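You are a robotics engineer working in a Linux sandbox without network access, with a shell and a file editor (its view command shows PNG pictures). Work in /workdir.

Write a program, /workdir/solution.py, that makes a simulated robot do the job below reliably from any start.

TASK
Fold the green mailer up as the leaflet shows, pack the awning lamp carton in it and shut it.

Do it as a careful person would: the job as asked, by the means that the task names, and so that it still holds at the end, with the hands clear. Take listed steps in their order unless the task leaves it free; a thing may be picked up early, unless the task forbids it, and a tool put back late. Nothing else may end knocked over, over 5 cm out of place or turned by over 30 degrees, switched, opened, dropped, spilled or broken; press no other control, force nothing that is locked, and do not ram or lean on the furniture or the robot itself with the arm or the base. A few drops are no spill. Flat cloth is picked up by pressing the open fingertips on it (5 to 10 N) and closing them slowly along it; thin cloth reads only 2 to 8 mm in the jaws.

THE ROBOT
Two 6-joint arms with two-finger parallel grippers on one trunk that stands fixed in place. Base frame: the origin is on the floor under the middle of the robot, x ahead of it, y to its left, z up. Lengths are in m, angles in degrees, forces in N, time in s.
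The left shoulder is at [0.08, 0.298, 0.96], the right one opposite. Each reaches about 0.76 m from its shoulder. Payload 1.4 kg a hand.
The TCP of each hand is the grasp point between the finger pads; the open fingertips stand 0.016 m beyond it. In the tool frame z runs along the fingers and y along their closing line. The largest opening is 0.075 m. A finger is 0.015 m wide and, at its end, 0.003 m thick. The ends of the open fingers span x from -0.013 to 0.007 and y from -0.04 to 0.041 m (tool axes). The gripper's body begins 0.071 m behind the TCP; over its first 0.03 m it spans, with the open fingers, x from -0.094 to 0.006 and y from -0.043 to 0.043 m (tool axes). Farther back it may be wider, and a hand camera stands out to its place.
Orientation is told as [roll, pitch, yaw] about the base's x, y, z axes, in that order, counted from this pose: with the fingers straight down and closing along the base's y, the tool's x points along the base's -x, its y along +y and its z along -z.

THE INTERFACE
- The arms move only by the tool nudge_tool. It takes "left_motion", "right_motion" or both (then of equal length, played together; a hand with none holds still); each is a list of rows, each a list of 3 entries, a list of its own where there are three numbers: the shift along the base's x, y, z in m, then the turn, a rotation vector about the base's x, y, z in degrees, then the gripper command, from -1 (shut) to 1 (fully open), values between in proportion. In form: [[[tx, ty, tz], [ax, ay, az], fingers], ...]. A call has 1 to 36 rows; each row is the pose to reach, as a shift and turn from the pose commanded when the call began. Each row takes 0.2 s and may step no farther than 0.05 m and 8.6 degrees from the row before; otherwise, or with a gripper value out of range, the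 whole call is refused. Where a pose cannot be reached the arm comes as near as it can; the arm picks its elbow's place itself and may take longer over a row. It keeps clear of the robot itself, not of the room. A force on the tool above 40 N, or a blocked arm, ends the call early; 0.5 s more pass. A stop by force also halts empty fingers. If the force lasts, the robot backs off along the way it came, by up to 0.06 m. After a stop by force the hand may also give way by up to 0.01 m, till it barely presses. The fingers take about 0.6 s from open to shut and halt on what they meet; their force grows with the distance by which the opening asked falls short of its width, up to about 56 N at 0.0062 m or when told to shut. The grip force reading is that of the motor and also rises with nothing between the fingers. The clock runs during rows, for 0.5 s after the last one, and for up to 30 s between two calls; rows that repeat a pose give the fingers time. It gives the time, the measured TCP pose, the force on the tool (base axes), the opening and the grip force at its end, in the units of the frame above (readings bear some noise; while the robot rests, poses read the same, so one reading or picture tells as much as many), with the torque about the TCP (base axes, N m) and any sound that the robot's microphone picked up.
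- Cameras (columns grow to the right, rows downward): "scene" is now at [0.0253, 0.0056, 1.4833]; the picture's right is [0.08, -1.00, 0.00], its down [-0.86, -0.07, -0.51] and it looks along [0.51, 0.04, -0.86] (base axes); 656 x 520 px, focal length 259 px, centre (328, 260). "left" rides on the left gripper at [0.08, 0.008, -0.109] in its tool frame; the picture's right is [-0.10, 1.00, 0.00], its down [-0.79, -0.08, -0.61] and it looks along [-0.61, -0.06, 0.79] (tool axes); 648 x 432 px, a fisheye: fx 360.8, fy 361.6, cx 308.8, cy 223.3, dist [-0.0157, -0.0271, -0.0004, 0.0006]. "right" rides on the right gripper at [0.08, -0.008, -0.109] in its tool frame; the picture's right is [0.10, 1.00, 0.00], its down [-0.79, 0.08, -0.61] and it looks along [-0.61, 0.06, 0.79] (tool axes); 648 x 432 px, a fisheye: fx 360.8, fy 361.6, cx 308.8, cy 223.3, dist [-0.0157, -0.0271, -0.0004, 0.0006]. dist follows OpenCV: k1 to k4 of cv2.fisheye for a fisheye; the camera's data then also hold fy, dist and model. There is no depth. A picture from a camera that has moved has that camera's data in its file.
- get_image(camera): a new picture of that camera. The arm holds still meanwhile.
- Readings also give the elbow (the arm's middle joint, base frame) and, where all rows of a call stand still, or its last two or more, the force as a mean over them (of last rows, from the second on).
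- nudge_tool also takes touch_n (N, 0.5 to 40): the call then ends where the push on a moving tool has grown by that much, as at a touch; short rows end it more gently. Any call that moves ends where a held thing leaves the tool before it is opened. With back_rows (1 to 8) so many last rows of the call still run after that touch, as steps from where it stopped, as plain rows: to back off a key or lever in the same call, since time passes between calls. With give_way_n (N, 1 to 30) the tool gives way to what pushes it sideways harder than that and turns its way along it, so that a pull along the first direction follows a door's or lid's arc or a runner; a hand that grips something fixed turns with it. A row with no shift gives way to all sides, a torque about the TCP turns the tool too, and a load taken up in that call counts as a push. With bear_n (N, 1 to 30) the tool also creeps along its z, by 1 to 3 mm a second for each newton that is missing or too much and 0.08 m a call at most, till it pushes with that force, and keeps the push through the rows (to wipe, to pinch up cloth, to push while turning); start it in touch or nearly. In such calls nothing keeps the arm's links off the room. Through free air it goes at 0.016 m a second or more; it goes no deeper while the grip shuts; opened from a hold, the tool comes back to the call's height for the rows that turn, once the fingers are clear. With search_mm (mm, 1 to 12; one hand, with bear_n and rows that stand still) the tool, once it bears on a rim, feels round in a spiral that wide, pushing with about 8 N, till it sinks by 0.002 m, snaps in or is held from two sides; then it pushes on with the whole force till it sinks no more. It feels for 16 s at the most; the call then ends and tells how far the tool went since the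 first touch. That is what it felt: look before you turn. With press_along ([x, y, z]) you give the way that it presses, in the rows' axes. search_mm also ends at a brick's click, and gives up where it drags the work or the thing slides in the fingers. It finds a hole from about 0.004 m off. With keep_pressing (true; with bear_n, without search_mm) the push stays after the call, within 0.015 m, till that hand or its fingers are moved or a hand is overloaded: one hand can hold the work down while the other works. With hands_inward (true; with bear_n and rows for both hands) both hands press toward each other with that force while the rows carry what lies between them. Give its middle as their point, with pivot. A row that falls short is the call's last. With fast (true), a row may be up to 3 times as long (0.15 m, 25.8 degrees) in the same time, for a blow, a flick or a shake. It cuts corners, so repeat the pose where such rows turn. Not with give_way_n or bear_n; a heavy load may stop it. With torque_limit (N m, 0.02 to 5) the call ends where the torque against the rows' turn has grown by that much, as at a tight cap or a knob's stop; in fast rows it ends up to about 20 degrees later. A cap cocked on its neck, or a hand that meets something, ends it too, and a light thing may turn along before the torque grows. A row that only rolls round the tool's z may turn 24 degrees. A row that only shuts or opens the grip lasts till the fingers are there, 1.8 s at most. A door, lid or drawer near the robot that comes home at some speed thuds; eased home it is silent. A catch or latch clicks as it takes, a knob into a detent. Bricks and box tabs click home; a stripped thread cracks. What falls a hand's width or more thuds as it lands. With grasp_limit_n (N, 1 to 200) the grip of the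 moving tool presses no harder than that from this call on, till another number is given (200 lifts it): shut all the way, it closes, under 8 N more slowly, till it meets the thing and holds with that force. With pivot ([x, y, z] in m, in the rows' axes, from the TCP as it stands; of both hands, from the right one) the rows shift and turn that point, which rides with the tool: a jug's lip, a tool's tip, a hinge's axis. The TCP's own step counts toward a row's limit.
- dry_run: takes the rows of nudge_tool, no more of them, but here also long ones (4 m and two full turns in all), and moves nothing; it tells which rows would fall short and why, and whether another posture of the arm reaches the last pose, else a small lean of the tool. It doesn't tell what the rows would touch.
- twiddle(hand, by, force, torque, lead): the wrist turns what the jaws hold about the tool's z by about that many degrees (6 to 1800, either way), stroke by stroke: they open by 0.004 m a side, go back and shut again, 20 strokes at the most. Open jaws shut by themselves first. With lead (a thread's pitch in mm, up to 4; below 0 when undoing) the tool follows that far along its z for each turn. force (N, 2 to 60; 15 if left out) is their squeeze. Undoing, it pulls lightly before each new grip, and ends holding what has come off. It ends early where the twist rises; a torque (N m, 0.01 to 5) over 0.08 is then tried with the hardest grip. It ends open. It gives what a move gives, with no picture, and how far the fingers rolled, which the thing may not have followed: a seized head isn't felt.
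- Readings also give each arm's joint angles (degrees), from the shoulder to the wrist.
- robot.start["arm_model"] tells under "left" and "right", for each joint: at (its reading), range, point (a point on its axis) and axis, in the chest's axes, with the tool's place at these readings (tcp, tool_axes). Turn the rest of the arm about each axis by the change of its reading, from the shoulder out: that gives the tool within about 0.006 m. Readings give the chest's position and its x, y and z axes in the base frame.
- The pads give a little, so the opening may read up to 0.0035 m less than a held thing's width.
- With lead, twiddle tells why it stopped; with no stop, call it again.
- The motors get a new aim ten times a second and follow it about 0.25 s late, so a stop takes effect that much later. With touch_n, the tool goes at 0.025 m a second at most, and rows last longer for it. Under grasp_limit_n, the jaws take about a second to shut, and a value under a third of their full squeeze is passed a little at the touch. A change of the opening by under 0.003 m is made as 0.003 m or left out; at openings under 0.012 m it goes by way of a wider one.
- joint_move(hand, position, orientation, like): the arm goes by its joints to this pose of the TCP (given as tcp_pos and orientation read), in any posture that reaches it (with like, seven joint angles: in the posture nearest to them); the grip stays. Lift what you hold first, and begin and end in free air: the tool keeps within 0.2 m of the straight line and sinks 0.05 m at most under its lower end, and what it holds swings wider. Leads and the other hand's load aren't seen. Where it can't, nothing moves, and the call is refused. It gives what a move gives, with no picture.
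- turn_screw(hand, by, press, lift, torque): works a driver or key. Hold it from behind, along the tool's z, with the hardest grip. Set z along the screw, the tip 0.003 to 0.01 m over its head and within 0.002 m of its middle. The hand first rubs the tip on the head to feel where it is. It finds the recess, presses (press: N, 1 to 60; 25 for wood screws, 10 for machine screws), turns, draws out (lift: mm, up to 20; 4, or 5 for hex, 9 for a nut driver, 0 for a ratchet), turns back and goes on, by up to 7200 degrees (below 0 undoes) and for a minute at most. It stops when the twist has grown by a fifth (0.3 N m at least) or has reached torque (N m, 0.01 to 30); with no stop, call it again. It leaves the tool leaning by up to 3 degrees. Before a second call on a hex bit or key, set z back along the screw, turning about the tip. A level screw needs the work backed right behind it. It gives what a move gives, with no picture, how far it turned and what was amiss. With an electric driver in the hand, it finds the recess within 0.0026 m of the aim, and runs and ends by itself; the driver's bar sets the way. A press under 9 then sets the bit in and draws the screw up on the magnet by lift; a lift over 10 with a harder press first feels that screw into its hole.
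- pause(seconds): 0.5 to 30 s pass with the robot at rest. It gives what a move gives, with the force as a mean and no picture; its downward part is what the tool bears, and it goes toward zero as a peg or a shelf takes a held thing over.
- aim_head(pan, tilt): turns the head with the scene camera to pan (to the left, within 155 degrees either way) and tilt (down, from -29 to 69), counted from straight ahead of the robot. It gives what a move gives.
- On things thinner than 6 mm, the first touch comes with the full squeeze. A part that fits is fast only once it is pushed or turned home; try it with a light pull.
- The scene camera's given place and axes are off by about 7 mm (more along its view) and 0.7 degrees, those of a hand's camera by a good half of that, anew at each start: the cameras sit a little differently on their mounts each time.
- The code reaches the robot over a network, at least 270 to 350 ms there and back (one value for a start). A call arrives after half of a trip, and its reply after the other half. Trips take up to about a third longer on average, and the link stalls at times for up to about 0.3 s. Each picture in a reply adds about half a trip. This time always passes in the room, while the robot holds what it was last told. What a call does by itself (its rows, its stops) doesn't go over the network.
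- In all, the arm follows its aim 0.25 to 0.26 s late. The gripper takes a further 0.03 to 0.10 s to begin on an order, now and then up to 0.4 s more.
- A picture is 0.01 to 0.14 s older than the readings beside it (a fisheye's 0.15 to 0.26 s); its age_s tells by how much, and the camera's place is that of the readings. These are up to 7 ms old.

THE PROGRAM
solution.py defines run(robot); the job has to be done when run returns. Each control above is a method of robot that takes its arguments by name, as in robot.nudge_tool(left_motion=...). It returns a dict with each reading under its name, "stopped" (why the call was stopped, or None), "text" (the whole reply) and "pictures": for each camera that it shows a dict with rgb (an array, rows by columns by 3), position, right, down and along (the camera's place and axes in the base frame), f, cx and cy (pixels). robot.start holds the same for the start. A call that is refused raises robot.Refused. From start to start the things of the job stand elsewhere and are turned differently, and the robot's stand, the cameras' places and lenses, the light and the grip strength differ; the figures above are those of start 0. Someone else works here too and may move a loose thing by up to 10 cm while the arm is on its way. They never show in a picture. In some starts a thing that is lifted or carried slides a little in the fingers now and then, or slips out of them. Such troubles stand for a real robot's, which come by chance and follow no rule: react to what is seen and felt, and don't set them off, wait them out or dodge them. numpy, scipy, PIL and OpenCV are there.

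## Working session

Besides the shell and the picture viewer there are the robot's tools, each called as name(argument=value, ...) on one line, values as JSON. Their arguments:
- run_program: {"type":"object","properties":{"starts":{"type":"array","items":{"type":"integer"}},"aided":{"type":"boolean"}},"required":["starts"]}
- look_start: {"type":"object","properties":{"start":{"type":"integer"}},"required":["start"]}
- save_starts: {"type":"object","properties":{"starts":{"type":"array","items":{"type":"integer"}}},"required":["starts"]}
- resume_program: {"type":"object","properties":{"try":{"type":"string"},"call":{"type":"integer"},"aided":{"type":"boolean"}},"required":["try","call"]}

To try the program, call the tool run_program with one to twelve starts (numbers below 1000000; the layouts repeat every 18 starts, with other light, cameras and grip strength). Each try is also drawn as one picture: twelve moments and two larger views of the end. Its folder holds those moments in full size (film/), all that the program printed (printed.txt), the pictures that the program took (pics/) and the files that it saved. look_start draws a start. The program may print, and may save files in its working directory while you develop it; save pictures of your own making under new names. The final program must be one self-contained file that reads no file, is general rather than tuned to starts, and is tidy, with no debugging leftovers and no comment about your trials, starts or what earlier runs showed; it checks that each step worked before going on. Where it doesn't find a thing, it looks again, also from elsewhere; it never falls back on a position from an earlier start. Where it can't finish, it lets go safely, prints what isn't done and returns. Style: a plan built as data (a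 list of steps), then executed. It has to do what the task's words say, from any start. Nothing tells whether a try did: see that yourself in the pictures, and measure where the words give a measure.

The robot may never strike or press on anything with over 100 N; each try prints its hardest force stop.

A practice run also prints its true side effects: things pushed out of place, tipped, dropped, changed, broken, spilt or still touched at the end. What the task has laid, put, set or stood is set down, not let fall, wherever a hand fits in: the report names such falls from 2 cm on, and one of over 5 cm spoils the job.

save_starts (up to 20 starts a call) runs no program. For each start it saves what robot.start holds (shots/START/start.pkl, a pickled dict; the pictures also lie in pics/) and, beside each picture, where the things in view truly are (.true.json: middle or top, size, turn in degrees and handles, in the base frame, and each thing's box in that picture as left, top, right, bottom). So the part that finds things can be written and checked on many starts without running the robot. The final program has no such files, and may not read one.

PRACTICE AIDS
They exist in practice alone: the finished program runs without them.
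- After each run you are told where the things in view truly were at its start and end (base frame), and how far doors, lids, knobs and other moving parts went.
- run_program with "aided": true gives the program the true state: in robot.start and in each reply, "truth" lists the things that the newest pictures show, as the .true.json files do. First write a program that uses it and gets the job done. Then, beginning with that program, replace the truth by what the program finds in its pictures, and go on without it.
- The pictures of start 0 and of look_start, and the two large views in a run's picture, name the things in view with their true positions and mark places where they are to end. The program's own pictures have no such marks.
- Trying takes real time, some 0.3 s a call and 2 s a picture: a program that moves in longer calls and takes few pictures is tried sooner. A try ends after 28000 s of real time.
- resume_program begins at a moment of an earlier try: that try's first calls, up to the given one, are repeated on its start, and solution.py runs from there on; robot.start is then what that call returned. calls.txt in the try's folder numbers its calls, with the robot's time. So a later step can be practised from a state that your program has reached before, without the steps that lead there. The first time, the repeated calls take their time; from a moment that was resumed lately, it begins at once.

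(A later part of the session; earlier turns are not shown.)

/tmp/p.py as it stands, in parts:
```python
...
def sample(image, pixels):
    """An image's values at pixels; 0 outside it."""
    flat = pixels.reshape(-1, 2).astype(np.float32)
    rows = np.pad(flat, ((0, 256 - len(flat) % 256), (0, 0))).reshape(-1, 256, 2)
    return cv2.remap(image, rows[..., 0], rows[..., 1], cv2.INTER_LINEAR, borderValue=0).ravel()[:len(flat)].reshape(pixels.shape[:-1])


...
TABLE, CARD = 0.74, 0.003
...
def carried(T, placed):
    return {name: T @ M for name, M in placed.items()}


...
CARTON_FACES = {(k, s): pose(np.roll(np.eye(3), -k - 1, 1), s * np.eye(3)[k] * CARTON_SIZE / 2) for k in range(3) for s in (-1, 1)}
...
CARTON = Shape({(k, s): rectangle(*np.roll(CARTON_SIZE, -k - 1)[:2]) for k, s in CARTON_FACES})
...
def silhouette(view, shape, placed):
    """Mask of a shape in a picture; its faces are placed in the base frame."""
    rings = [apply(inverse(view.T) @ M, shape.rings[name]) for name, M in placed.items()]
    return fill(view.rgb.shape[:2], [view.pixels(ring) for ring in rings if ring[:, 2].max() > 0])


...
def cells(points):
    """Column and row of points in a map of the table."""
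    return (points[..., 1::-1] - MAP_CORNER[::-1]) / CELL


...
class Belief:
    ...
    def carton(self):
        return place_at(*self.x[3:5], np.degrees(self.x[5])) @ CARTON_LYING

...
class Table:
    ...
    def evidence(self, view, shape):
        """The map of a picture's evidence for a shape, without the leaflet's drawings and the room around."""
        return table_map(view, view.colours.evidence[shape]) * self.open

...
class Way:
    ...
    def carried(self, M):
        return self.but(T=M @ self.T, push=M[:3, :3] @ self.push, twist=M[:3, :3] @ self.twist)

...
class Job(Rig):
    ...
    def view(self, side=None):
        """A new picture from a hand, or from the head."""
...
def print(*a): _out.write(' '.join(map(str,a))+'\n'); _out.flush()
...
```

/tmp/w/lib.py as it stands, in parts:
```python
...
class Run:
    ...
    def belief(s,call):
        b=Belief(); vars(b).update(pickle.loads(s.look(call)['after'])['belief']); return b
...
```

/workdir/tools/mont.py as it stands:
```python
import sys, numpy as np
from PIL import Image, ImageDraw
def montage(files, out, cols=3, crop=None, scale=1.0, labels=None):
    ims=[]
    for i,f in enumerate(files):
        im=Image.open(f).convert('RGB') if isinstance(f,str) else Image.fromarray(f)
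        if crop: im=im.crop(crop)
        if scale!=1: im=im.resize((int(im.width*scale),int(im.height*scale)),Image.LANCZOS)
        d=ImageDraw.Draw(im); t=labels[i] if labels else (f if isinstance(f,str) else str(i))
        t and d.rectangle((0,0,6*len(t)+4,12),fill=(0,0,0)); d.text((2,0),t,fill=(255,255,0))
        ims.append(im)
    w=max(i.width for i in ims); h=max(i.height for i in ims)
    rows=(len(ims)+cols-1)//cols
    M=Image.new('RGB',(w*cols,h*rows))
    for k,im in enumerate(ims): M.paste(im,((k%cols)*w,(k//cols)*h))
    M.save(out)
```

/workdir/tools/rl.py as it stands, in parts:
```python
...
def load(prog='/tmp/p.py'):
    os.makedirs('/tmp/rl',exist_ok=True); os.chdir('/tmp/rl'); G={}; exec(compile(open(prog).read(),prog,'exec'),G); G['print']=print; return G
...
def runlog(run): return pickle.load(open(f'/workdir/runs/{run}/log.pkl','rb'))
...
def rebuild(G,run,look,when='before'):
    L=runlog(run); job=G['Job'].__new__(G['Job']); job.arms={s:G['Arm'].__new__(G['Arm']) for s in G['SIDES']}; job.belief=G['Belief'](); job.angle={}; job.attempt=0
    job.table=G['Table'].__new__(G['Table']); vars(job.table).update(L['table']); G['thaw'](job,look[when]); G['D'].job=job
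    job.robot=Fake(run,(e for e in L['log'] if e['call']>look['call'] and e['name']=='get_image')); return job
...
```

View /workdir/out/m.png

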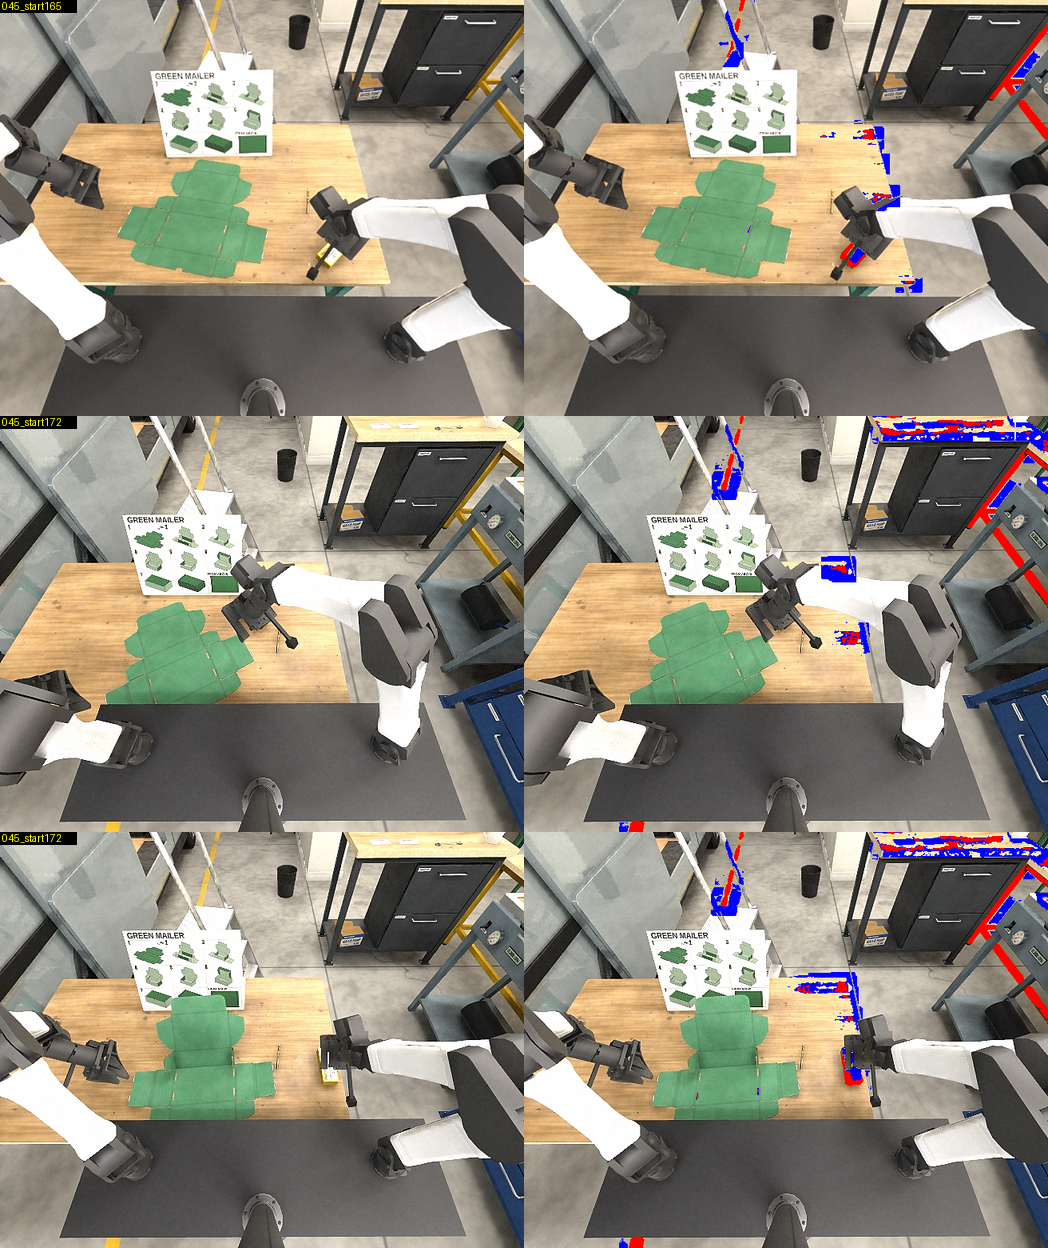

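```bash
cd /workdir; ls shots | wc -l; ls shots | tr '\n' ' '; ls shots/1 shots/1/pics; ls runs | wc -l; cat src/cam.py; grep -n "CARTON" src/model.py
```

```text
28
0 1 10 11 12 13 14 15 16 17 2 22 25 3 4 40 43 5 58 6 61 7 76 79 8 9 94 97 shots/1:
pics
start.pkl

shots/1/pics:
000_left.json
000_left.png
000_left.true.json
000_right.json
000_right.png
000_right.true.json
000_scene.json
000_scene.png
000_scene.true.json
165


class View:
    """A picture with its lens. `read` is the camera's pose as the robot tells it, `T` as it is believed to be.
    A hand's picture also has that arm's side and joint readings, and the camera's pose on the hand."""

    def __init__(self, picture, side=None, joints=None, mount=None):
        self.rgb, self.side, self.joints, self.mount = np.asarray(picture["rgb"]), side, joints, mount
        axes = np.column_stack([picture["right"], picture["down"], picture["along"]])
        self.T = self.read = pose(Rotation.from_matrix(axes).as_matrix(), picture["position"])
        self.colours = Colours(self.rgb)
        self.focal = vec(picture["f"], picture.get("fy", picture["f"]))
        self.centre = vec(picture["cx"], picture["cy"])
        self.dist = np.asarray(picture["dist"]) if picture.get("model") == "fisheye" else None

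    def bend(self, angle):
        a2 = angle * angle
        return angle * (1 + a2 * (self.dist[0] + a2 * (self.dist[1] + a2 * (self.dist[2] + a2 * self.dist[3]))))

    def pixels(self, points):
        """Pixels of points that are given in the camera's own frame."""
        if self.dist is None:
            return points[..., :2] / np.maximum(points[..., 2:], 1e-3) * self.focal + self.centre
        r = np.maximum(np.linalg.norm(points[..., :2], axis=-1, keepdims=True), 1e-9)
        angle = np.minimum(np.arctan2(r, points[..., 2:]), 1.45)
        return points[..., :2] / r * self.bend(angle) * self.focal + self.centre

    def rays(self, pixels):
        """The directions in the camera's own frame in which pixels look."""
        flat, angles = (pixels - self.centre) / self.focal, np.linspace(0, 1.45, 60)
        r = np.linalg.norm(flat, axis=-1, keepdims=True) + 1e-9
        angle = np.arctan(r) if self.dist is None else np.interp(r, self.bend(angles), angles)
        return np.concatenate([flat / r * np.sin(angle), np.cos(angle)], -1)

    def project(self, points):
        return self.pixels(apply(inverse(self.T), points))


def sample(image, pixels):
    """An image's values at pixels; 0 outside it."""
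    flat = pixels.reshape(-1, 2).astype(np.float32)
    rows = np.pad(flat, ((0, 256 - len(flat) % 256), (0, 0))).reshape(-1, 256, 2)
    return cv2.remap(image, rows[..., 0], rows[..., 1], cv2.INTER_LINEAR, borderValue=0).ravel()[:len(flat)].reshape(pixels.shape[:-1])
128:CARTON_SIZE = vec(0.13, 0.052, 0.032)
129:CARTON_LYING = pose(p=CARTON_SIZE * UP / 2)
130:CARTON_POINTS = np.array([(x, y, z) for x in (-1, -0.5, 0, 0.5, 1) for y in (-1, 1) for z in (-1, 1)]) * CARTON_SIZE / 2
131:CARTON_FACES = {(k, s): pose(np.roll(np.eye(3), -k - 1, 1), s * np.eye(3)[k] * CARTON_SIZE / 2) for k in range(3) for s in (-1, 1)}
134:CARTON = Shape({(k, s): rectangle(*np.roll(CARTON_SIZE, -k - 1)[:2]) for k, s in CARTON_FACES})
```

```bash
cd /workdir; cat > /tmp/w/t_col2.py <<'E'
# collect colours of carton pixels and table pixels in the first head view + first hand views of each run
import sys,glob; sys.path.insert(0,'/workdir/tools')
from rl import *
G=load(); globals().update({k:v for k,v in G.items() if k not in('print','load','fit','run')})
out={}
for d in sorted(glob.glob('/workdir/runs/04[2345]_start*')):
    run_=d.split('/')[-1]
    try: L=runlog(run_)
    except Exception: continue
    looks=[l for l in L['looks'] if l['carton'] is not None]
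    if not looks or not L['table']: continue
    C={'scene':[],'hand':[]};W={'scene':[],'hand':[]}
    for look in looks[:60:4]:
        try: job=rebuild(G,run_,look,'after')
        except Exception as e: continue
        if not job.belief.carton_on_table: continue
        if np.linalg.norm(job.carton[:2,3]-look['carton'][:2,3])>0.02: continue
        for v in [job.view(),*(job.view(s) for s in look['sides'])]:
            rgb=cv2.GaussianBlur(v.rgb.astype(np.float32),(0,0),0.7); k='hand' if v.side else 'scene'
            m=silhouette(v,CARTON,carried(job.carton,CARTON_FACES)); y=v.colours.evidence[CARTON]>0.7
            inn=cv2.erode(m,np.ones((3,3)))>0; outm=cv2.dilate(m,np.ones((21,21)))==0
            rays=v.rays(np.dstack(np.indices(m.shape)[::-1]).astype(float))@v.T[:3,:3].T
            t=(TABLE-v.T[2,3])/np.minimum(rays[...,2],-1e-3); P=v.T[:3,3]+rays*t[...,None]
            on=sample(np.float32(job.table.open*(job.table.inside>0.005)),cells(P))>0.9
            C[k].append(rgb[inn&y][::3]); W[k].append(rgb[outm&on&y])
    out[run_]={k:(np.vstack(C[k]) if C[k] else np.zeros((0,3)),np.vstack(W[k]) if W[k] else np.zeros((0,3))) for k in C}
    print(run_,*[(k,len(c),np.median(c,0).round().tolist() if len(c) else '',len(w),np.median(w,0).round().tolist() if len(w)>30 else '') for k,(c,w) in out[run_].items()])
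pickle.dump(out,open('/tmp/w/cols.pkl','wb'))
E
python3 /tmp/w/t_col2.py | sed 's/\.0//g; s/ //g'
```

```text
042_start0('scene',362,[203,179,109],0,'')('hand',697,[169,132,33],76,[253,253,199])
042_start1('scene',638,[189,167,79],0,'')('hand',732,[114,84,18],28,'')
042_start10('scene',1387,[161,138,61],0,'')('hand',7413,[179,140,41],364,[255,250,190])
042_start13('scene',1039,[176,158,64],0,'')('hand',2318,[160,123,33],15,'')
042_start15('scene',1200,[212,190,81],0,'')('hand',1647,[173,137,41],1122,[190,147,42])
042_start2('scene',1514,[240,235,123],0,'')('hand',7881,[209,185,57],409,[191,147,55])
042_start3('scene',2185,[242,228,142],6,'')('hand',5924,[197,157,43],961,[179,136,38])
042_start4('scene',1233,[203,171,67],8,'')('hand',2325,[194,162,50],6700,[182,149,43])
042_start5('scene',2287,[191,172,86],0,'')('hand',7620,[204,162,42],49,[86,68,33])
042_start6('scene',1785,[251,245,138],24,'')('hand',7235,[182,152,55],199,[215,183,71])
042_start7('scene',1449,[226,207,113],8,'')('hand',1262,[195,150,41],472,[133,110,59])
042_start8('scene',593,[199,180,72],0,'')('hand',637,[162,125,30],15,'')
043_start126('scene',476,[199,165,77],0,'')('hand',268,[173,136,36],6,'')
043_start127('scene',344,[224,203,94],0,'')('hand',2,[94,78,40],60,[99,81,40])
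043_start129('scene',1751,[246,235,152],16,'')('hand',7808,[164,128,34],582,[177,134,42])
043_start130('scene',2802,[197,171,72],4,'')('hand',2225,[202,160,46],680,[179,135,46])
043_start131('scene',973,[229,220,148],0,'')('hand',6592,[209,182,67],318,[255,247,184])
043_start134('scene',960,[200,176,68],0,'')('hand',567,[201,153,40],0,'')
043_start135('scene',1492,[234,216,124],4,'')('hand',1627,[166,125,31],39,[92,83,50])
043_start136('scene',1832,[219,204,108],32,[197,194,141])('hand',6624,[219,184,37],378,[115,88,43])
043_start137('scene',1482,[221,209,114],4,'')('hand',7139,[188,147,40],185,[140,116,65])
043_start138('scene',2012,[245,236,124],16,'')('hand',6098,[253,234,100],7,'')
043_start141('scene',1218,[205,179,75],0,'')('hand',2726,[202,155,42],404,[174,130,31])
043_start143('scene',1573,[252,245,133],26,'')('hand',8130,[222,179,55],980,[193,157,55])
044_start144('scene',161,[204,174,86],0,'')('hand',85,[160,121,30],0,'')
044_start145('scene',1329,[221,197,95],0,'')('hand',337,[127,91,19],270,[114,95,52])
044_start146('scene',2043,[243,236,127],8,'')('hand',8645,[197,167,52],118,[235,221,157])
044_start149('scene',1606,[230,218,123],36,[196,189,137])('hand',4374,[165,125,30],162,[234,216,148])
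044_start150('scene',1570,[251,250,146],10,'')('hand',7534,[182,157,55],78,[150,120,60])
044_start151('scene',2250,[216,192,89],10,'')('hand',1775,[189,152,47],166,[102,82,42])
044_start154('scene',843,[166,145,67],0,'')('hand',7122,[163,132,37],14,'')
044_start155('scene',1612,[232,220,116],22,'')('hand',6724,[166,124,31],29,'')
044_start156('scene',877,[247,235,136],6,'')('hand',7582,[164,123,28],418,[129,98,34])
044_start157('scene',2445,[197,169,59],12,'')('hand',3667,[165,127,31],119,[92,77,41])
044_start158('scene',719,[241,225,140],10,'')('hand',3587,[172,130,33],3748,[255,248,186])
044_start160('scene',1385,[237,225,130],14,'')('hand',3531,[151,116,27],83,[98,78,39])
045_start164('scene',1744,[251,244,129],22,'')('hand',8890,[191,149,43],1740,[255,252,193])
045_start165('scene',996,[251,245,162],1327,[254,244,179])('hand',783,[143,105,23],6,'')
045_start166('scene',2496,[209,182,79],0,'')('hand',2158,[202,158,50],4,'')
045_start170('scene',781,[212,191,89],0,'')('hand',613,[212,159,40],3197,[255,251,186])
045_start171('scene',1046,[233,221,134],0,'')('hand',1940,[168,123,31],24,'')
045_start172('scene',951,[233,225,116],623,[254,248,186])('hand',7062,[130,102,22],533,[107,86,44])
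045_start173('scene',1062,[223,215,130],8,'')('hand',7668,[176,136,35],162,[150,133,86])
045_start175('scene',2174,[183,156,58],6,'')('hand',3576,[193,148,38],166,[255,248,185])
045_start176('scene',839,[245,240,150],18,'')('hand',3473,[151,115,32],6,'')
045_start177('scene',2379,[224,193,75],0,'')('hand',1791,[181,141,40],408,[254,250,190])
045_start178('scene',1241,[236,213,120],12,'')('hand',3138,[144,107,24],8,'')
045_start179('scene',575,[227,215,132],8,'')('hand',11182,[197,160,50],1511,[211,178,59])
```

```bash
cd /workdir; cat > /tmp/w/t_col3.py <<'E'
import pickle,numpy as np
import matplotlib; matplotlib.use('Agg')
E
python3 /tmp/w/t_col3.py 2>&1 | tail -1; cat > /tmp/w/t_col3.py <<'E'
import pickle,numpy as np,cv2
out=pickle.load(open('/tmp/w/cols.pkl','rb'))
im=np.full((560,1120,3),255,np.uint8)
for j,k in enumerate(('scene','hand')):
    for which,col in ((0,(0,160,255)),(1,(255,0,0))):
        P=np.vstack([o[k][which] for o in out.values()]); P=P[P[:,0]>243]
        P=P[np.random.default_rng(0).permutation(len(P))[:6000]]
        for r,g,b in P: im[int(np.clip((255-g)*8+10,0,559)),j*560+int(b*2)+20]=col
    for b in range(0,256,25): cv2.putText(im,str(b),(j*560+b*2+20,550),0,0.35,(0,0,0))
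    for g in range(195,256,10): cv2.putText(im,str(g),(j*560,(255-g)*8+14),0,0.35,(0,0,0))
cv2.imwrite('/workdir/out/m.png',im)
for n,o in out.items():
    c=o['scene'][0]
    if np.mean(c[:,0]>245)>0.3: print(n,np.percentile(c[:,2],(10,25,50,75,90)).round(),np.percentile((c[:,1]-c[:,2]),(10,25,50,75,90)).round())
E
python3 /tmp/w/t_col3.py
```

```text
ModuleNotFoundError: No module named 'matplotlib'
042_start3 [ 23. 101. 142. 160. 172.] [63. 69. 80. 88. 93.]
042_start6 [ 26. 112. 138. 156. 174.] [ 65.  75.  90. 110. 120.]
042_start7 [ 35.  54. 113. 150. 168.] [ 70.  84.  96. 105. 113.]
043_start127 [ 30.  39.  94. 129. 153.] [ 79.  88. 100. 119. 131.]
043_start129 [ 27. 112. 152. 175. 186.] [61. 69. 77. 84. 89.]
043_start135 [ 33.  59. 124. 140. 165.] [ 72.  84.  97. 105. 111.]
043_start136 [ 24.  31. 108. 154. 184.] [ 65.  75.  85.  95. 108.]
043_start138 [ 31.  47. 124. 152. 174.] [ 61.  71.  90. 112. 126.]
043_start143 [ 36.  66. 133. 157. 179.] [ 65.  78.  98. 113. 124.]
044_start145 [ 24.  35.  95. 137. 156.] [ 70.  81.  96. 113. 127.]
044_start146 [ 28.  94. 127. 140. 169.] [ 64.  78.  94. 112. 119.]
044_start149 [ 25.  38. 123. 154. 175.] [ 64.  73.  87. 103. 113.]
044_start150 [ 27. 116. 146. 161. 177.] [ 62.  73.  89. 104. 112.]
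044_start151 [ 32.  45.  89. 128. 164.] [ 75.  90. 103. 113. 119.]
044_start155 [ 21.  33. 116. 154. 173.] [ 61.  67.  82. 104. 120.]
044_start156 [ 37.  56. 136. 157. 173.] [ 65.  71.  84.  97. 108.]
044_start158 [ 42.  69. 140. 167. 180.] [ 63.  70.  81.  91. 101.]
044_start160 [ 40.  61. 130. 156. 170.] [ 68.  77.  91. 104. 113.]
045_start164 [ 32. 104. 129. 145. 173.] [ 71.  84.  99. 117. 126.]
045_start165 [ 30. 127. 162. 185. 195.] [58. 67. 78. 86. 98.]
045_start171 [ 34.  75. 134. 147. 172.] [ 68.  77.  91. 101. 107.]
045_start172 [ 36.  56. 116. 148. 171.] [ 61.  73.  91. 116. 132.]
045_start173 [ 23.  36. 130. 164. 181.] [ 59.  65.  77.  95. 102.]
045_start176 [ 49.  96. 150. 179. 192.] [ 59.  67.  83.  95. 101.]
045_start177 [ 40.  48.  75. 118. 148.] [ 77.  95. 117. 128. 133.]
045_start178 [ 35.  51. 120. 159. 173.] [ 70.  76.  86.  97. 105.]
```

View /workdir/out/m.png

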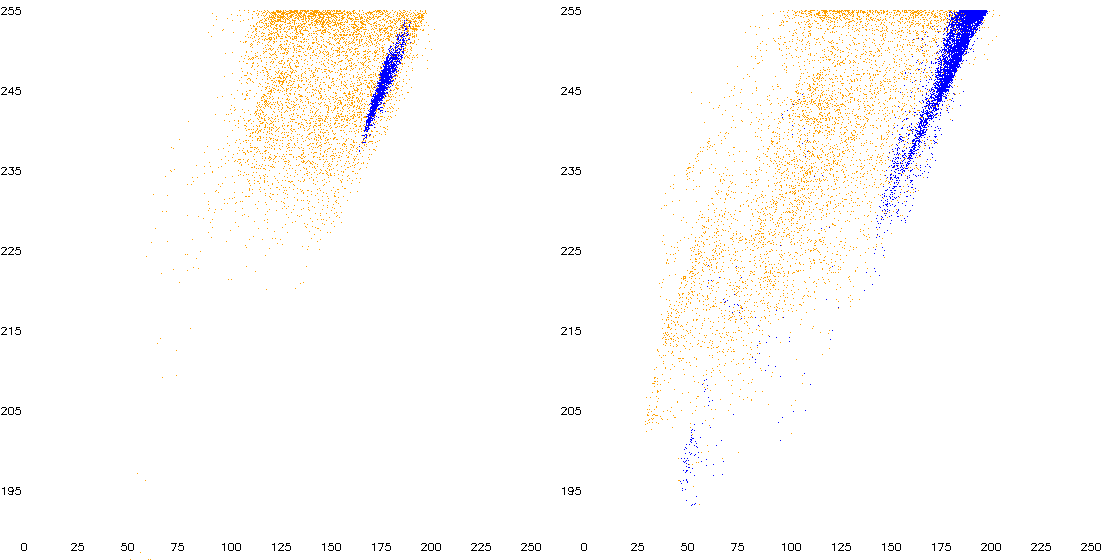

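```bash
cd /workdir; cat src/hands.py src/lid.py
```

```text
def holding(job, arm, spot, posture, force, against=(0, 0, 0)):
    """Shut fingers that press on the floor, no harder than the joints bear.
    A posture is the wrist's bearing (from the robot's side outward), its lean, and the camera's bearing."""
    toward, camera = (np.sin(a) * arm.out - np.cos(a) * AWAY for a in np.radians((posture[0], posture[2])))
    w = way(spot + 0.004 * UP, leaning(toward, posture[1], camera), 0, push=vec(*against) - UP)
    strain = arm.strain(solve(arm.side, job.box @ w.T)[0], w.carried(job.box))
    return w.but(push=w.push * min(force, 0.15 / np.abs(strain).max()))


def bear_down(job, arm, w, pace=0.025):
    """Lands and presses; the height at which the hand has come to rest tells how far to command it."""
    job.go(arm, slack(w).but(shift=0.016 * UP, pace=pace), slack(w).but(pace=GENTLE),
           *[w.but(push=f * w.push * UP) for f in (0.05, 0.15, 0.3, 0.45, 0.6)])
    for shares in ((0.7, 0.8, 0.9), (1,)):
        w = w.but(shift=(job.measured(arm) - w.T)[:3, 3] * UP)
        job.go(arm, *[w.but(push=f * w.push) for f in shares])
    arm.keep_holding()
    trace('holds')


def hold_down(job, arm, options, later):
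    """Presses the floor down in the first of some ways that keeps clear of where the panels get to later."""
    w = first_with_room(job, arm, options, lambda w: [(w, later), (w, {}), (slack(w).but(shift=0.08 * UP), {})])
    arrive(job, arm, slack(w).but(shift=0.075 * UP))
    bear_down(job, arm, w)


def hold_blank(job, arm, u, v):
    postures = [(side, lean, side) for lean in (25, 35, 45) for side in (90, 70, 50, 30)]
    hold_down(job, arm, [holding(job, arm, u * arm.out + v * AWAY, posture, 14) for posture in postures], {})


def hold_box(job, arm, later):
    postures = [(side, lean, side + camera) for lean in (28, 22) for side in (25, 50, 70) for camera in (-30, 0, 30)]
    hold_down(job, arm, [holding(job, arm, 0.015 * arm.out + v * AWAY, p, 16) for v in (-0.018, -0.01, -0.002) for p in postures], later)


def slip_under(under, aside):
    """Ways by which shut fingers come down beside a raised edge and slide under it along the table."""
    low = under.but(shift=-0.002 * UP)
    return [under.but(shift=0.018 * aside + 0.015 * UP, pace=STEADY), low.but(shift=0.015 * aside, pace=GENTLE),
            low.but(shift=0.015 * aside, push=-1.5 * UP), low.but(push=-UP - aside, pace=0.005)]


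def pinch(job, arm, grasp, *creases, low=False):
    """Takes a panel between the jaws, where `grasp` tells; one that lies low is scooped up."""
    opening = 0.056 if low else 0.036
    around = grasp().but(opening=opening)
    aside = unit(-around.T[:3, 2] * (1, 1, 0)) if low else -around.T[:3, 2]
    arrive(job, arm, around.but(shift=0.03 * aside + 0.04 * UP if low else 0.07 * aside), *creases)
    around = grasp().but(opening=opening)
    if low:
        lowest = around.T[2, 3] + TIP * around.T[2, 2] - 0.03 * abs(around.T[2, 1]) - 0.007 * abs(around.T[2, 0])
        around = around.but(shift=(0.002 - lowest) * UP)
        job.go(arm, *slip_under(around, aside))
    else:
        job.go(arm, along(around, -0.04), around, step=0.02)
    job.go(arm, *[around.but(opening=0)] * 3, grip=200)
    trace('pinched')
    expect(0.0005 < arm.opening < 0.015, "the jaws have missed the card")


def shift_to(job, arm, goal):
    """Draws the mailer to a place by what the hand has pinched."""
    for _ in range(3):
        if close_to(job.box, goal, 0.008, 2):
            break
        got_there = job.tries(arm, job.now(arm).carried(inverse(job.box) @ goal), step=0.02)
        job.put(MAILER_AT, goal if got_there else job.box, 0.012)
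        expect(got_there and arm.opening > 0.0005, "the mailer has slipped from the jaws")
        job.look(arm)
        trace('dragged')


# Where a flat panel is started: a point on its crease, the way to its end, and its length.
STARTS = {**{f"{side} inner": (s * INNER_U * RIGHT, s * RIGHT, 0.061) for side, s in MIRROR.items()},
          **{f"{side} back ear": (vec(s * EAR_U, 0.093, 0), s * RIGHT, 0.0624) for side, s in MIRROR.items()}}


def pry(job, arm, name):
    """Starts a flat panel: one finger holds its root down, the other lifts its end by friction."""
    root, out, length = STARTS[name]
    level = 3.0

    def at(z, lean, push=(0, 0, 0), opening=OPEN, inward=0.0, option=None):
        a = np.radians(slant if option is None else option)
        inner_tip = root + (length + 0.006 - OPEN + inward) * out + (z + 0.006 * np.sin(a)) * UP
        return way(inner_tip, leaning(out, lean, -AWAY) @ ry(-a), opening, -out, push=push)

    def tilted(leans, inward):
        return [at(CARD + 0.0025 * np.sin(np.radians(max(0, -a))), a, press, length, inward).but(opening=0) for a in leans]

    tilt, slant = first_with_room(job, arm, [(tilt, slant) for tilt in (38, 33) for slant in range(0, 41, 4)], lambda o: [
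        (at(z, lean, -f * UP, option=o[1]), {}) for z, lean, f in ((0.06, level, 0), (0, level, 0), (0, level, 11), (0, -o[0], 11), (0.04, -o[0], 0))])
    arrive(job, arm, at(0.05, level), name)
    job.go(arm, at(0.022, level), step=0.02)
    expect(job.look(arm), "something has been moved")
    job.bend({name: 13}, 7)
    force = min(11, *(0.054 / give(job, arm, at(0, a), UP) for a in (level, -tilt)))
    press, grip = -force * UP, round(0.42 * force, 1)
    for _ in range(2):
        if job.tries(arm, at(0.009, level), *[at(CARD, level, t * press) for t in (0, 0.2, 0.45, 0.7, 1, 1)], step=0.0035):
            break
    trace('landed')
    if job.attempt % 2:
        caught = job.tries(arm, *tilted([*np.arange(level, -2, -0.4), -2.8, -4], 0.003), grip=grip)
    else:
        job.go(arm, *[at(CARD, a, press, length - 0.003, 0.003) for a in (1.2, 1.2, 0.6, 0.6)], grip=200)
        caught = job.tries(arm, *tilted([0, -1.5, -4], 0.005), grip=grip)
    trace('caught', round(force, 1), tilt, slant)
    if caught and arm.opening > 0.6 * length:
        job.tries(arm, *tilted(np.linspace(-4, -tilt, 11), 0.004), grip=grip)
    trace('tilted')
    here = job.now(arm).but(opening=OPEN)
    here = here.but(shift=(OPEN - arm.opening + 0.004) / 2 * np.sign(here.T[:3, 1] @ out) * here.T[:3, 1])
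    job.go(arm, here.but(push=0.5 * here.push * UP), *[slack(here).but(shift=h * UP) for h in (0.005, 0.04)], at(0.07, -10), grip=200)


def drag(job, arm, name, goal):
    """Scoops a started panel up and draws the blank to a place by it."""
    root, out, length = STARTS[name]
    before = job.angle[name]

    def at(angle, slant):
        M = fold({**job.angle, name: angle})[name]
        return way(apply(M, root + (length - 0.024) * out + CARD / 2 * UP), M[:3, :3] @ aim(-out, -AWAY) @ ry(-np.radians(slant)), 0.056)

    expect(before > 5, f"the {name} lies flat")
    angle, slant = first_with_room(job, arm, [(angle, slant) for slant in range(0, 41, 5) for angle in (45, 52, 60)], lambda o: [
        (at(*o).but(shift=d * (out + 1.3 * UP)).carried(M), {}) for d in (0, 0.03) for M in (np.eye(4), inverse(job.box) @ goal)])
    pinch(job, arm, lambda: at(angle, slant), name, low=True)
    job.bend({name: angle - 5}, 10)
    shift_to(job, arm, goal)
    job.bend({name: max(before, rest_after(angle - 3))}, 7)
    loose = slack(job.now(arm)).but(T=job.measured(arm), opening=0.05)
    job.go(arm, loose, loose.but(shift=0.025 * out + 0.015 * UP), loose.but(shift=0.03 * out + 0.04 * UP))


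def pinch_front(job, arm, angle):
    """Pinches the front wall and turns it to an angle."""

    def at(option, angle, opening=0.0):
        u, slant, camera = option[0], np.radians(option[1]), option[2] * arm.out
        M = fold({"front": angle})["front"]
        R = M[:3, :3] @ aim(np.cos(slant) * AWAY - np.sin(slant) * arm.out, camera)
        return way(apply(M, u * arm.out + vec(0, 0.023 - LID_V, CARD / 2)), R, opening)

    def rooms_of(o):
        yield from (room(job, arm, along(at(o, job.angle["front"], 0.036), d), fold(job.angle)) for d in (0, -0.07))
        yield room(job, arm, at(o, angle).but(push=-5 * UP))

    option = best_of([(u, slant, camera) for slant in (32, 24, 40, 16) for u in (0.05, 0.035) for camera in (-1, 1)], rooms_of)
    pinch(job, arm, lambda: at(option, job.angle["front"]), "front")
    return at(option, angle)


def hold_front(job, arm):
    """Holds the front wall a little short of upright, and presses it on the table."""
    held = pinch_front(job, arm, 80)
    job.go(arm, *[held.but(push=-f * UP) for f in (0, 2, 4, 5)])
    arm.keep_holding()
    job.bend({"front": 81}, 1)
    trace('holds')


def release_front(job, arm):
    job.bend({"front": 83}, 4)
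    unpinch(job, arm)


def set_front(job, arm, to=88.5):
    """Turns the held front wall all but upright, so that its ears lie low, and lets it go."""
    before, turned = apply(job.measured(arm), TIP * UP), 0
    for _ in range(3):
        held, across = job.now(arm), job.measured(arm)[:3, 1]
        short = np.clip(to - np.degrees(np.arctan2(across[1], across[2])) % 180, -20, 20)
        if abs(short) > 1:
            job.go(arm, *[held.carried(about(*crease("front"), a)) for a in steps(0, short, 4)], step=0.01)
            turned += short
            trace('upright', round(short, 1), round((apply(job.measured(arm), TIP * UP) - before)[1] * 1e3, 1))
    followed = np.degrees((apply(job.measured(arm), TIP * UP) - before)[1] / before[2])
    expect(followed > turned - 4.5, "the front wall is blocked")
    job.bend({"front": to}, 1)
    unpinch(job, arm)


def take_wall(job, arm):
    """Pinches a doubled side wall."""
    R = leaning(arm.out, 0, -AWAY) @ ry(-np.radians(20))
    pinch(job, arm, lambda: way(0.104 * arm.out + vec(0, -0.012, 0.03), R, 0))


def move_box(job, arm, goal, press):
    """Draws the finished box to a place by the wall that the hand has, or else by its front wall, and holds it down there."""
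    if not gripping(arm):
        job.go(arm, pinch_front(job, arm, 90))
    arm.holding = None
    job.go(arm, job.now(arm).but(push=-2 * UP))
    shift_to(job, arm, goal)
    job.go(arm, *[job.now(arm).but(push=-f * UP) for f in steps(2, press, 2)])
    arm.keep_holding()


def fetch_box(job, arm, goal):
    """Brings back a box that has been pushed away."""
    move_box(job, arm, goal, 3)
    unpinch(job, arm)
    stand_by(job, arm)


def gripping(arm):
    return arm.asked == 0 and arm.opening > 0.0005


def fold_flap(job, arm, to=118):
    """Pinches the tuck flap by its corner and turns it over, while the lid leans back."""
    start = job.angle

    def angles(t, option):
        return {**start, "flap": start["flap"] + t * (to - start["flap"]), "lid": start["lid"] + t * (option[0] - start["lid"])}

    def at(t, option, loaded=True):
        now, slant = angles(t, option), np.radians(option[1])
        placed, pointing = fold(now), -np.cos(slant) * AWAY - np.sin(slant) * arm.out
        tip = apply(placed["flap"], 0.066 * arm.out + vec(0, 0.292, CARD / 2))
        flap, lid = (loaded * spring(name, now[name], start[name]) for name in ("flap", "lid"))
        push = placed["lid"][:3, 2] * (lid - flap) / (FLAP_V - LID_V)
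        return way(tip, placed["flap"][:3, :3] @ aim(pointing, option[2] * np.cross(pointing, UP)), 0, push=push,
                   twist=flap * RIGHT + np.cross((crease("flap", now)[0] - tip) * (0, 1, 1), push))

    options = [(lid, slant, camera) for lid in (-15, -22, -30) for slant in (70, 55, 80) for camera in (-1, 1)]
    option = first_with_room(job, arm, options, lambda o: [
        (along(at(0, o), -0.07).but(opening=0.036), {}), *[(at(t, o), angles(t, o)) for t in (1, 0.5, 0)]], 0.018)
    pinch(job, arm, lambda: at(0, option, False), "lid", "flap")
    start = dict(job.angle)
    job.bend({"flap": rest_after(to) - 5, "lid": min(start["lid"], option[0] / 2)}, 6)
    job.go(arm, *[at(t, option) for t in steps(0, 1, 0.05)], step=0.015)
    trace('folded', option)
    job.go(arm, *[at(t, option, False) for t in steps(1, (rest_after(to) - start["flap"]) / (to - start["flap"]), 0.06)], step=0.015)
    unpinch(job, arm)


FINGER_END = np.array([(x, y, 0) for x in (-0.0076, 0.006) for y in (0, 0.0025)])


def fold_wing(job, arm, back=0):
    """One finger turns a wing from behind; then the other gets behind the lid, and they squeeze the two together.
    They may bend the lid back by an angle meanwhile, to leave the box wider open."""
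    name, start = arm.side + " wing", job.angle

    def angles(angle):
        lid = [start["lid"], *max(start["lid"], 1) + vec(4, 8, 8, 4, 0)]
        return {**start, name: angle, "lid": np.interp(angle, (min(start[name], 20), min(start[name], 20) + 5, 30, 60, 85, 105), lid)}

    def at(angle, option, loaded=True):
        lean, camera, turned = option
        placed = fold(angles(angle))
        a, behind_lid = np.radians(turned * np.interp(angle, (120, 165), (1, 0))), -placed["lid"][:3, 2]
        down = -placed["lid"][:3, 1]
        level = np.cos(a) * arm.out + np.sin(a) * behind_lid
        R = aim(np.cos(np.radians(lean)) * down - np.sin(np.radians(lean)) * level, camera * down)
        touch = apply(placed[name], (WING_U + np.interp(angle, (0, 90, 140), (0.035, 0.037, 0.034))) * arm.out + 0.205 * AWAY)
        normal = placed[name][:3, 2]
        across = R[:, 1] * np.sign(R[:, 1] @ behind_lid)
        tip = touch - normal * max(0, (FINGER_END * (1, np.sign(R[:, 1] @ -across), 1) @ R.T @ normal).max())
        to_lid = apply(inverse(placed["lid"]), tip)[2] / (across @ behind_lid)
        opening = np.clip(to_lid + np.interp(angle, (85, 100, 120), (0.03, 0.008, 0)), 0.008, OPEN) if angle > 85 else OPEN
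        push = loaded * spring(name, angle, start[name]) / 0.036 * normal
        return way(tip, R, opening, -behind_lid, push=push - (angle > 100) * (push @ behind_lid) * behind_lid)

    options = [(lean, camera, turned) for turned in (15, 8, 0) for lean in (80, 70, 60, 50, 40) for camera in (1, -1)]
    option = first_with_room(job, arm, options, lambda o: [
        (at(start[name], o).but(shift=0.03 * arm.out + 0.012 * AWAY), {}), *[(at(a, o), angles(a)) for a in (170, 130, 90, 45)]])
    arrive(job, arm, at(start[name], option, False).but(shift=0.012 * AWAY + 0.04 * arm.out), name)
    start = dict(job.angle)
    job.bend({name: start[name] + 30}, 25)
    job.go(arm, at(start[name], option, False).but(shift=0.012 * AWAY), *[at(a, option) for a in steps(start[name], 100, 6)], step=0.012, grip=25)
    trace('turned', option)
    job.go(arm, *[at(a, option) for a in steps(100, 165, 6)], *[at(170, option, False).but(opening=0)] * 3, step=0.012)
    trace('squeezed')
    expect(0.0036 < arm.opening < 0.016, f"the {name} has slipped")
    job.fix({name: 102})

    def leant(w, angle, force=0):
        return w.but(push=force * AWAY).carried(about(*crease("lid", start), -angle))

    squeezed, opened = at(170, option, False).but(opening=0), [at(a, option, False) for a in steps(170, 85, 12)]
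    job.bend({"lid": angles(170)["lid"] - 0.45 * back}, 3)
    job.go(arm, *[leant(squeezed, t * back, t * back / 15) for t in (0.3, 0.6, 1)], step=0.015)
    job.pause(10)
    job.go(arm, *[leant(w, 0.45 * back) for w in (squeezed, *opened, opened[-1].but(shift=0.03 * arm.out))], step=0.015, grip=200)


def close_lid(job, arm, entered=72):
    """One finger presses on the tuck flap and so lowers the lid, while the second keeps it from springing up. The other hand
    backs the box up, and the flap is turned in behind the front wall. At last the lid is pressed home."""
    start, helper, half = job.angle, job.other(arm), np.clip(job.angle["lid"] + 2, 45, 60)
    turned = half + 7

    def angles(slope):
        rest = start["flap"]
        return {**start, "lid": slope, "flap": np.interp(slope, (min(start["lid"], 14), 15, half, turned), (rest, rest + 8, rest + 12, 116))}

    def axes(lean, option):
        return aim(about(vec(0, 0, 0), RIGHT, lean)[:3, :3] @ -UP - np.tan(np.radians(option[2])) * arm.out, arm.out)

    def at(slope, option, loaded=True):
        now = angles(slope)
        placed = fold(now)
        R = axes(np.clip(slope + now["flap"] / 2 - 90, np.interp(slope, (10, 45), (option[1], 5)), 30), option)
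        front = apply(placed["flap"], option[0] * arm.out + (FLAP_V + 0.034) * AWAY)
        span = (0.002 + apply(inverse(placed["lid"]), front)[2]) / abs(R[:, 1] @ placed["lid"][:3, 2])
        levers = [np.cross(RIGHT, front - crease(name, now)[0]) for name in ("lid", "flap")]
        push = np.linalg.solve([*levers, RIGHT], [spring(name, now[name], start[name]) for name in ("lid", "flap")] + [0])
        return way(front, R, span if slope >= half else at(half, option).opening, -AWAY, push=loaded * push, pace=0.008)

    def pressing(slope, force):
        M = fold(angles(slope))["lid"]
        return way(apply(M, option[0] * arm.out + (FLAP_V - 0.025) * AWAY), axes(np.interp(slope, (entered, 85), (28, 10)), option), 0.06, AWAY, push=force * M[:3, 2], pace=GENTLE)

    def backing(option, posture):
        tip = apply(fold(start)["back"], option[0] * arm.out + posture[2] * helper.out + vec(0, HALF_V + 0.05, -0.006))
        return way(tip, leaning(np.sin(np.radians(posture[0])) * helper.out - np.cos(np.radians(posture[0])) * AWAY, posture[1], helper.out), 0)

    def rooms_of(both):
        yield room(job, helper, backing(*both).but(push=-6 * AWAY), partner=at(turned, both[0]).but(shift=0.012 * AWAY)) - 0.004
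        yield from (room(job, helper, backing(*both).but(shift=h * (UP + 0.5 * AWAY)), fold(angles(half)), partner=at(half, both[0])) for h in (0, 0.05))
        yield from (room(job, arm, at(a, both[0]), fold(angles(a))) for a in (start["lid"], entered, turned, 30))

    option, posture = best_of([((u, lean, slant), (bearing, slope, aside)) for aside in (0.005, 0.014) for u in (-0.02, -0.035) for lean, slant in ((14, 18), (22, 18), (14, 28), (22, 28))
                               for bearing in (120, 110, 130) for slope in (45, 55)], rooms_of)
    arrive(job, arm, at(start["lid"], option, False).but(shift=0.03 * UP, pace=FAST), "lid", "flap")
    start, stop = dict(job.angle), backing(option, posture)
    job.bend({"lid": half, "flap": start["flap"] + 25}, 10)
    job.go(arm, at(start["lid"], option, False).but(shift=0.008 * UP), *[at(a, option) for a in steps(start["lid"], half, 3)], grip=200)
    trace('lowered', option, posture)
    arrive(job, helper, stop.but(shift=0.05 * UP + 0.025 * AWAY))
    job.bend({"lid": 88, "flap": 90}, 4)
    job.go(helper, stop.but(shift=0.012 * AWAY), stop, step=0.008)
    trace('backs')

    def backed(*ways):
        paths = {arm: ways, helper: [stop.but(push=-max(0, w.push[1] + 0.1 * (w.push[2] - 1.2)) * AWAY) for w in ways]}
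        expect(job.move({a: [w.carried(job.box) for w in path] for a, path in paths.items()}), "the lid was stopped")

    backed(*[at(a, option) for a in steps(half, turned, 0.5)])
    trace('turned')
    backed(*[at(a, option) for a in steps(turned, entered, 1)])
    trace('entered')
    inside = at(entered, option)
    corner = apply(fold(angles(entered))["flap"], (FLAP_V + 0.034) * AWAY)
    backed(inside.carried(about(corner, RIGHT, -9)).but(push=inside.push - 2.5 * UP, pace=0.002))
    trace('tipped')
    backed(*[pressing(entered + 4, 3)] * 2)
    job.go(arm, *[pressing(a, 4) for a in steps(entered + 4, 90, 2)], pressing(90, 8))
    trace('shut')
    expect(job.measured(arm)[2, 3] < pressing(90, 0).T[2, 3] + 0.004, "the tuck flap has stayed outside")
    job.go(helper, stop.but(shift=0.012 * AWAY), stop.but(shift=0.06 * UP + 0.025 * AWAY))
    job.pause(30)
    job.go(arm, pressing(90, 0), pressing(90, 0).but(shift=0.06 * UP, pace=FAST))
    for hand in (helper, arm):
        stand_by(job, hand)
    job.belief.question(("lid", "flap"), 80)
    job.look(helper, arm)
```

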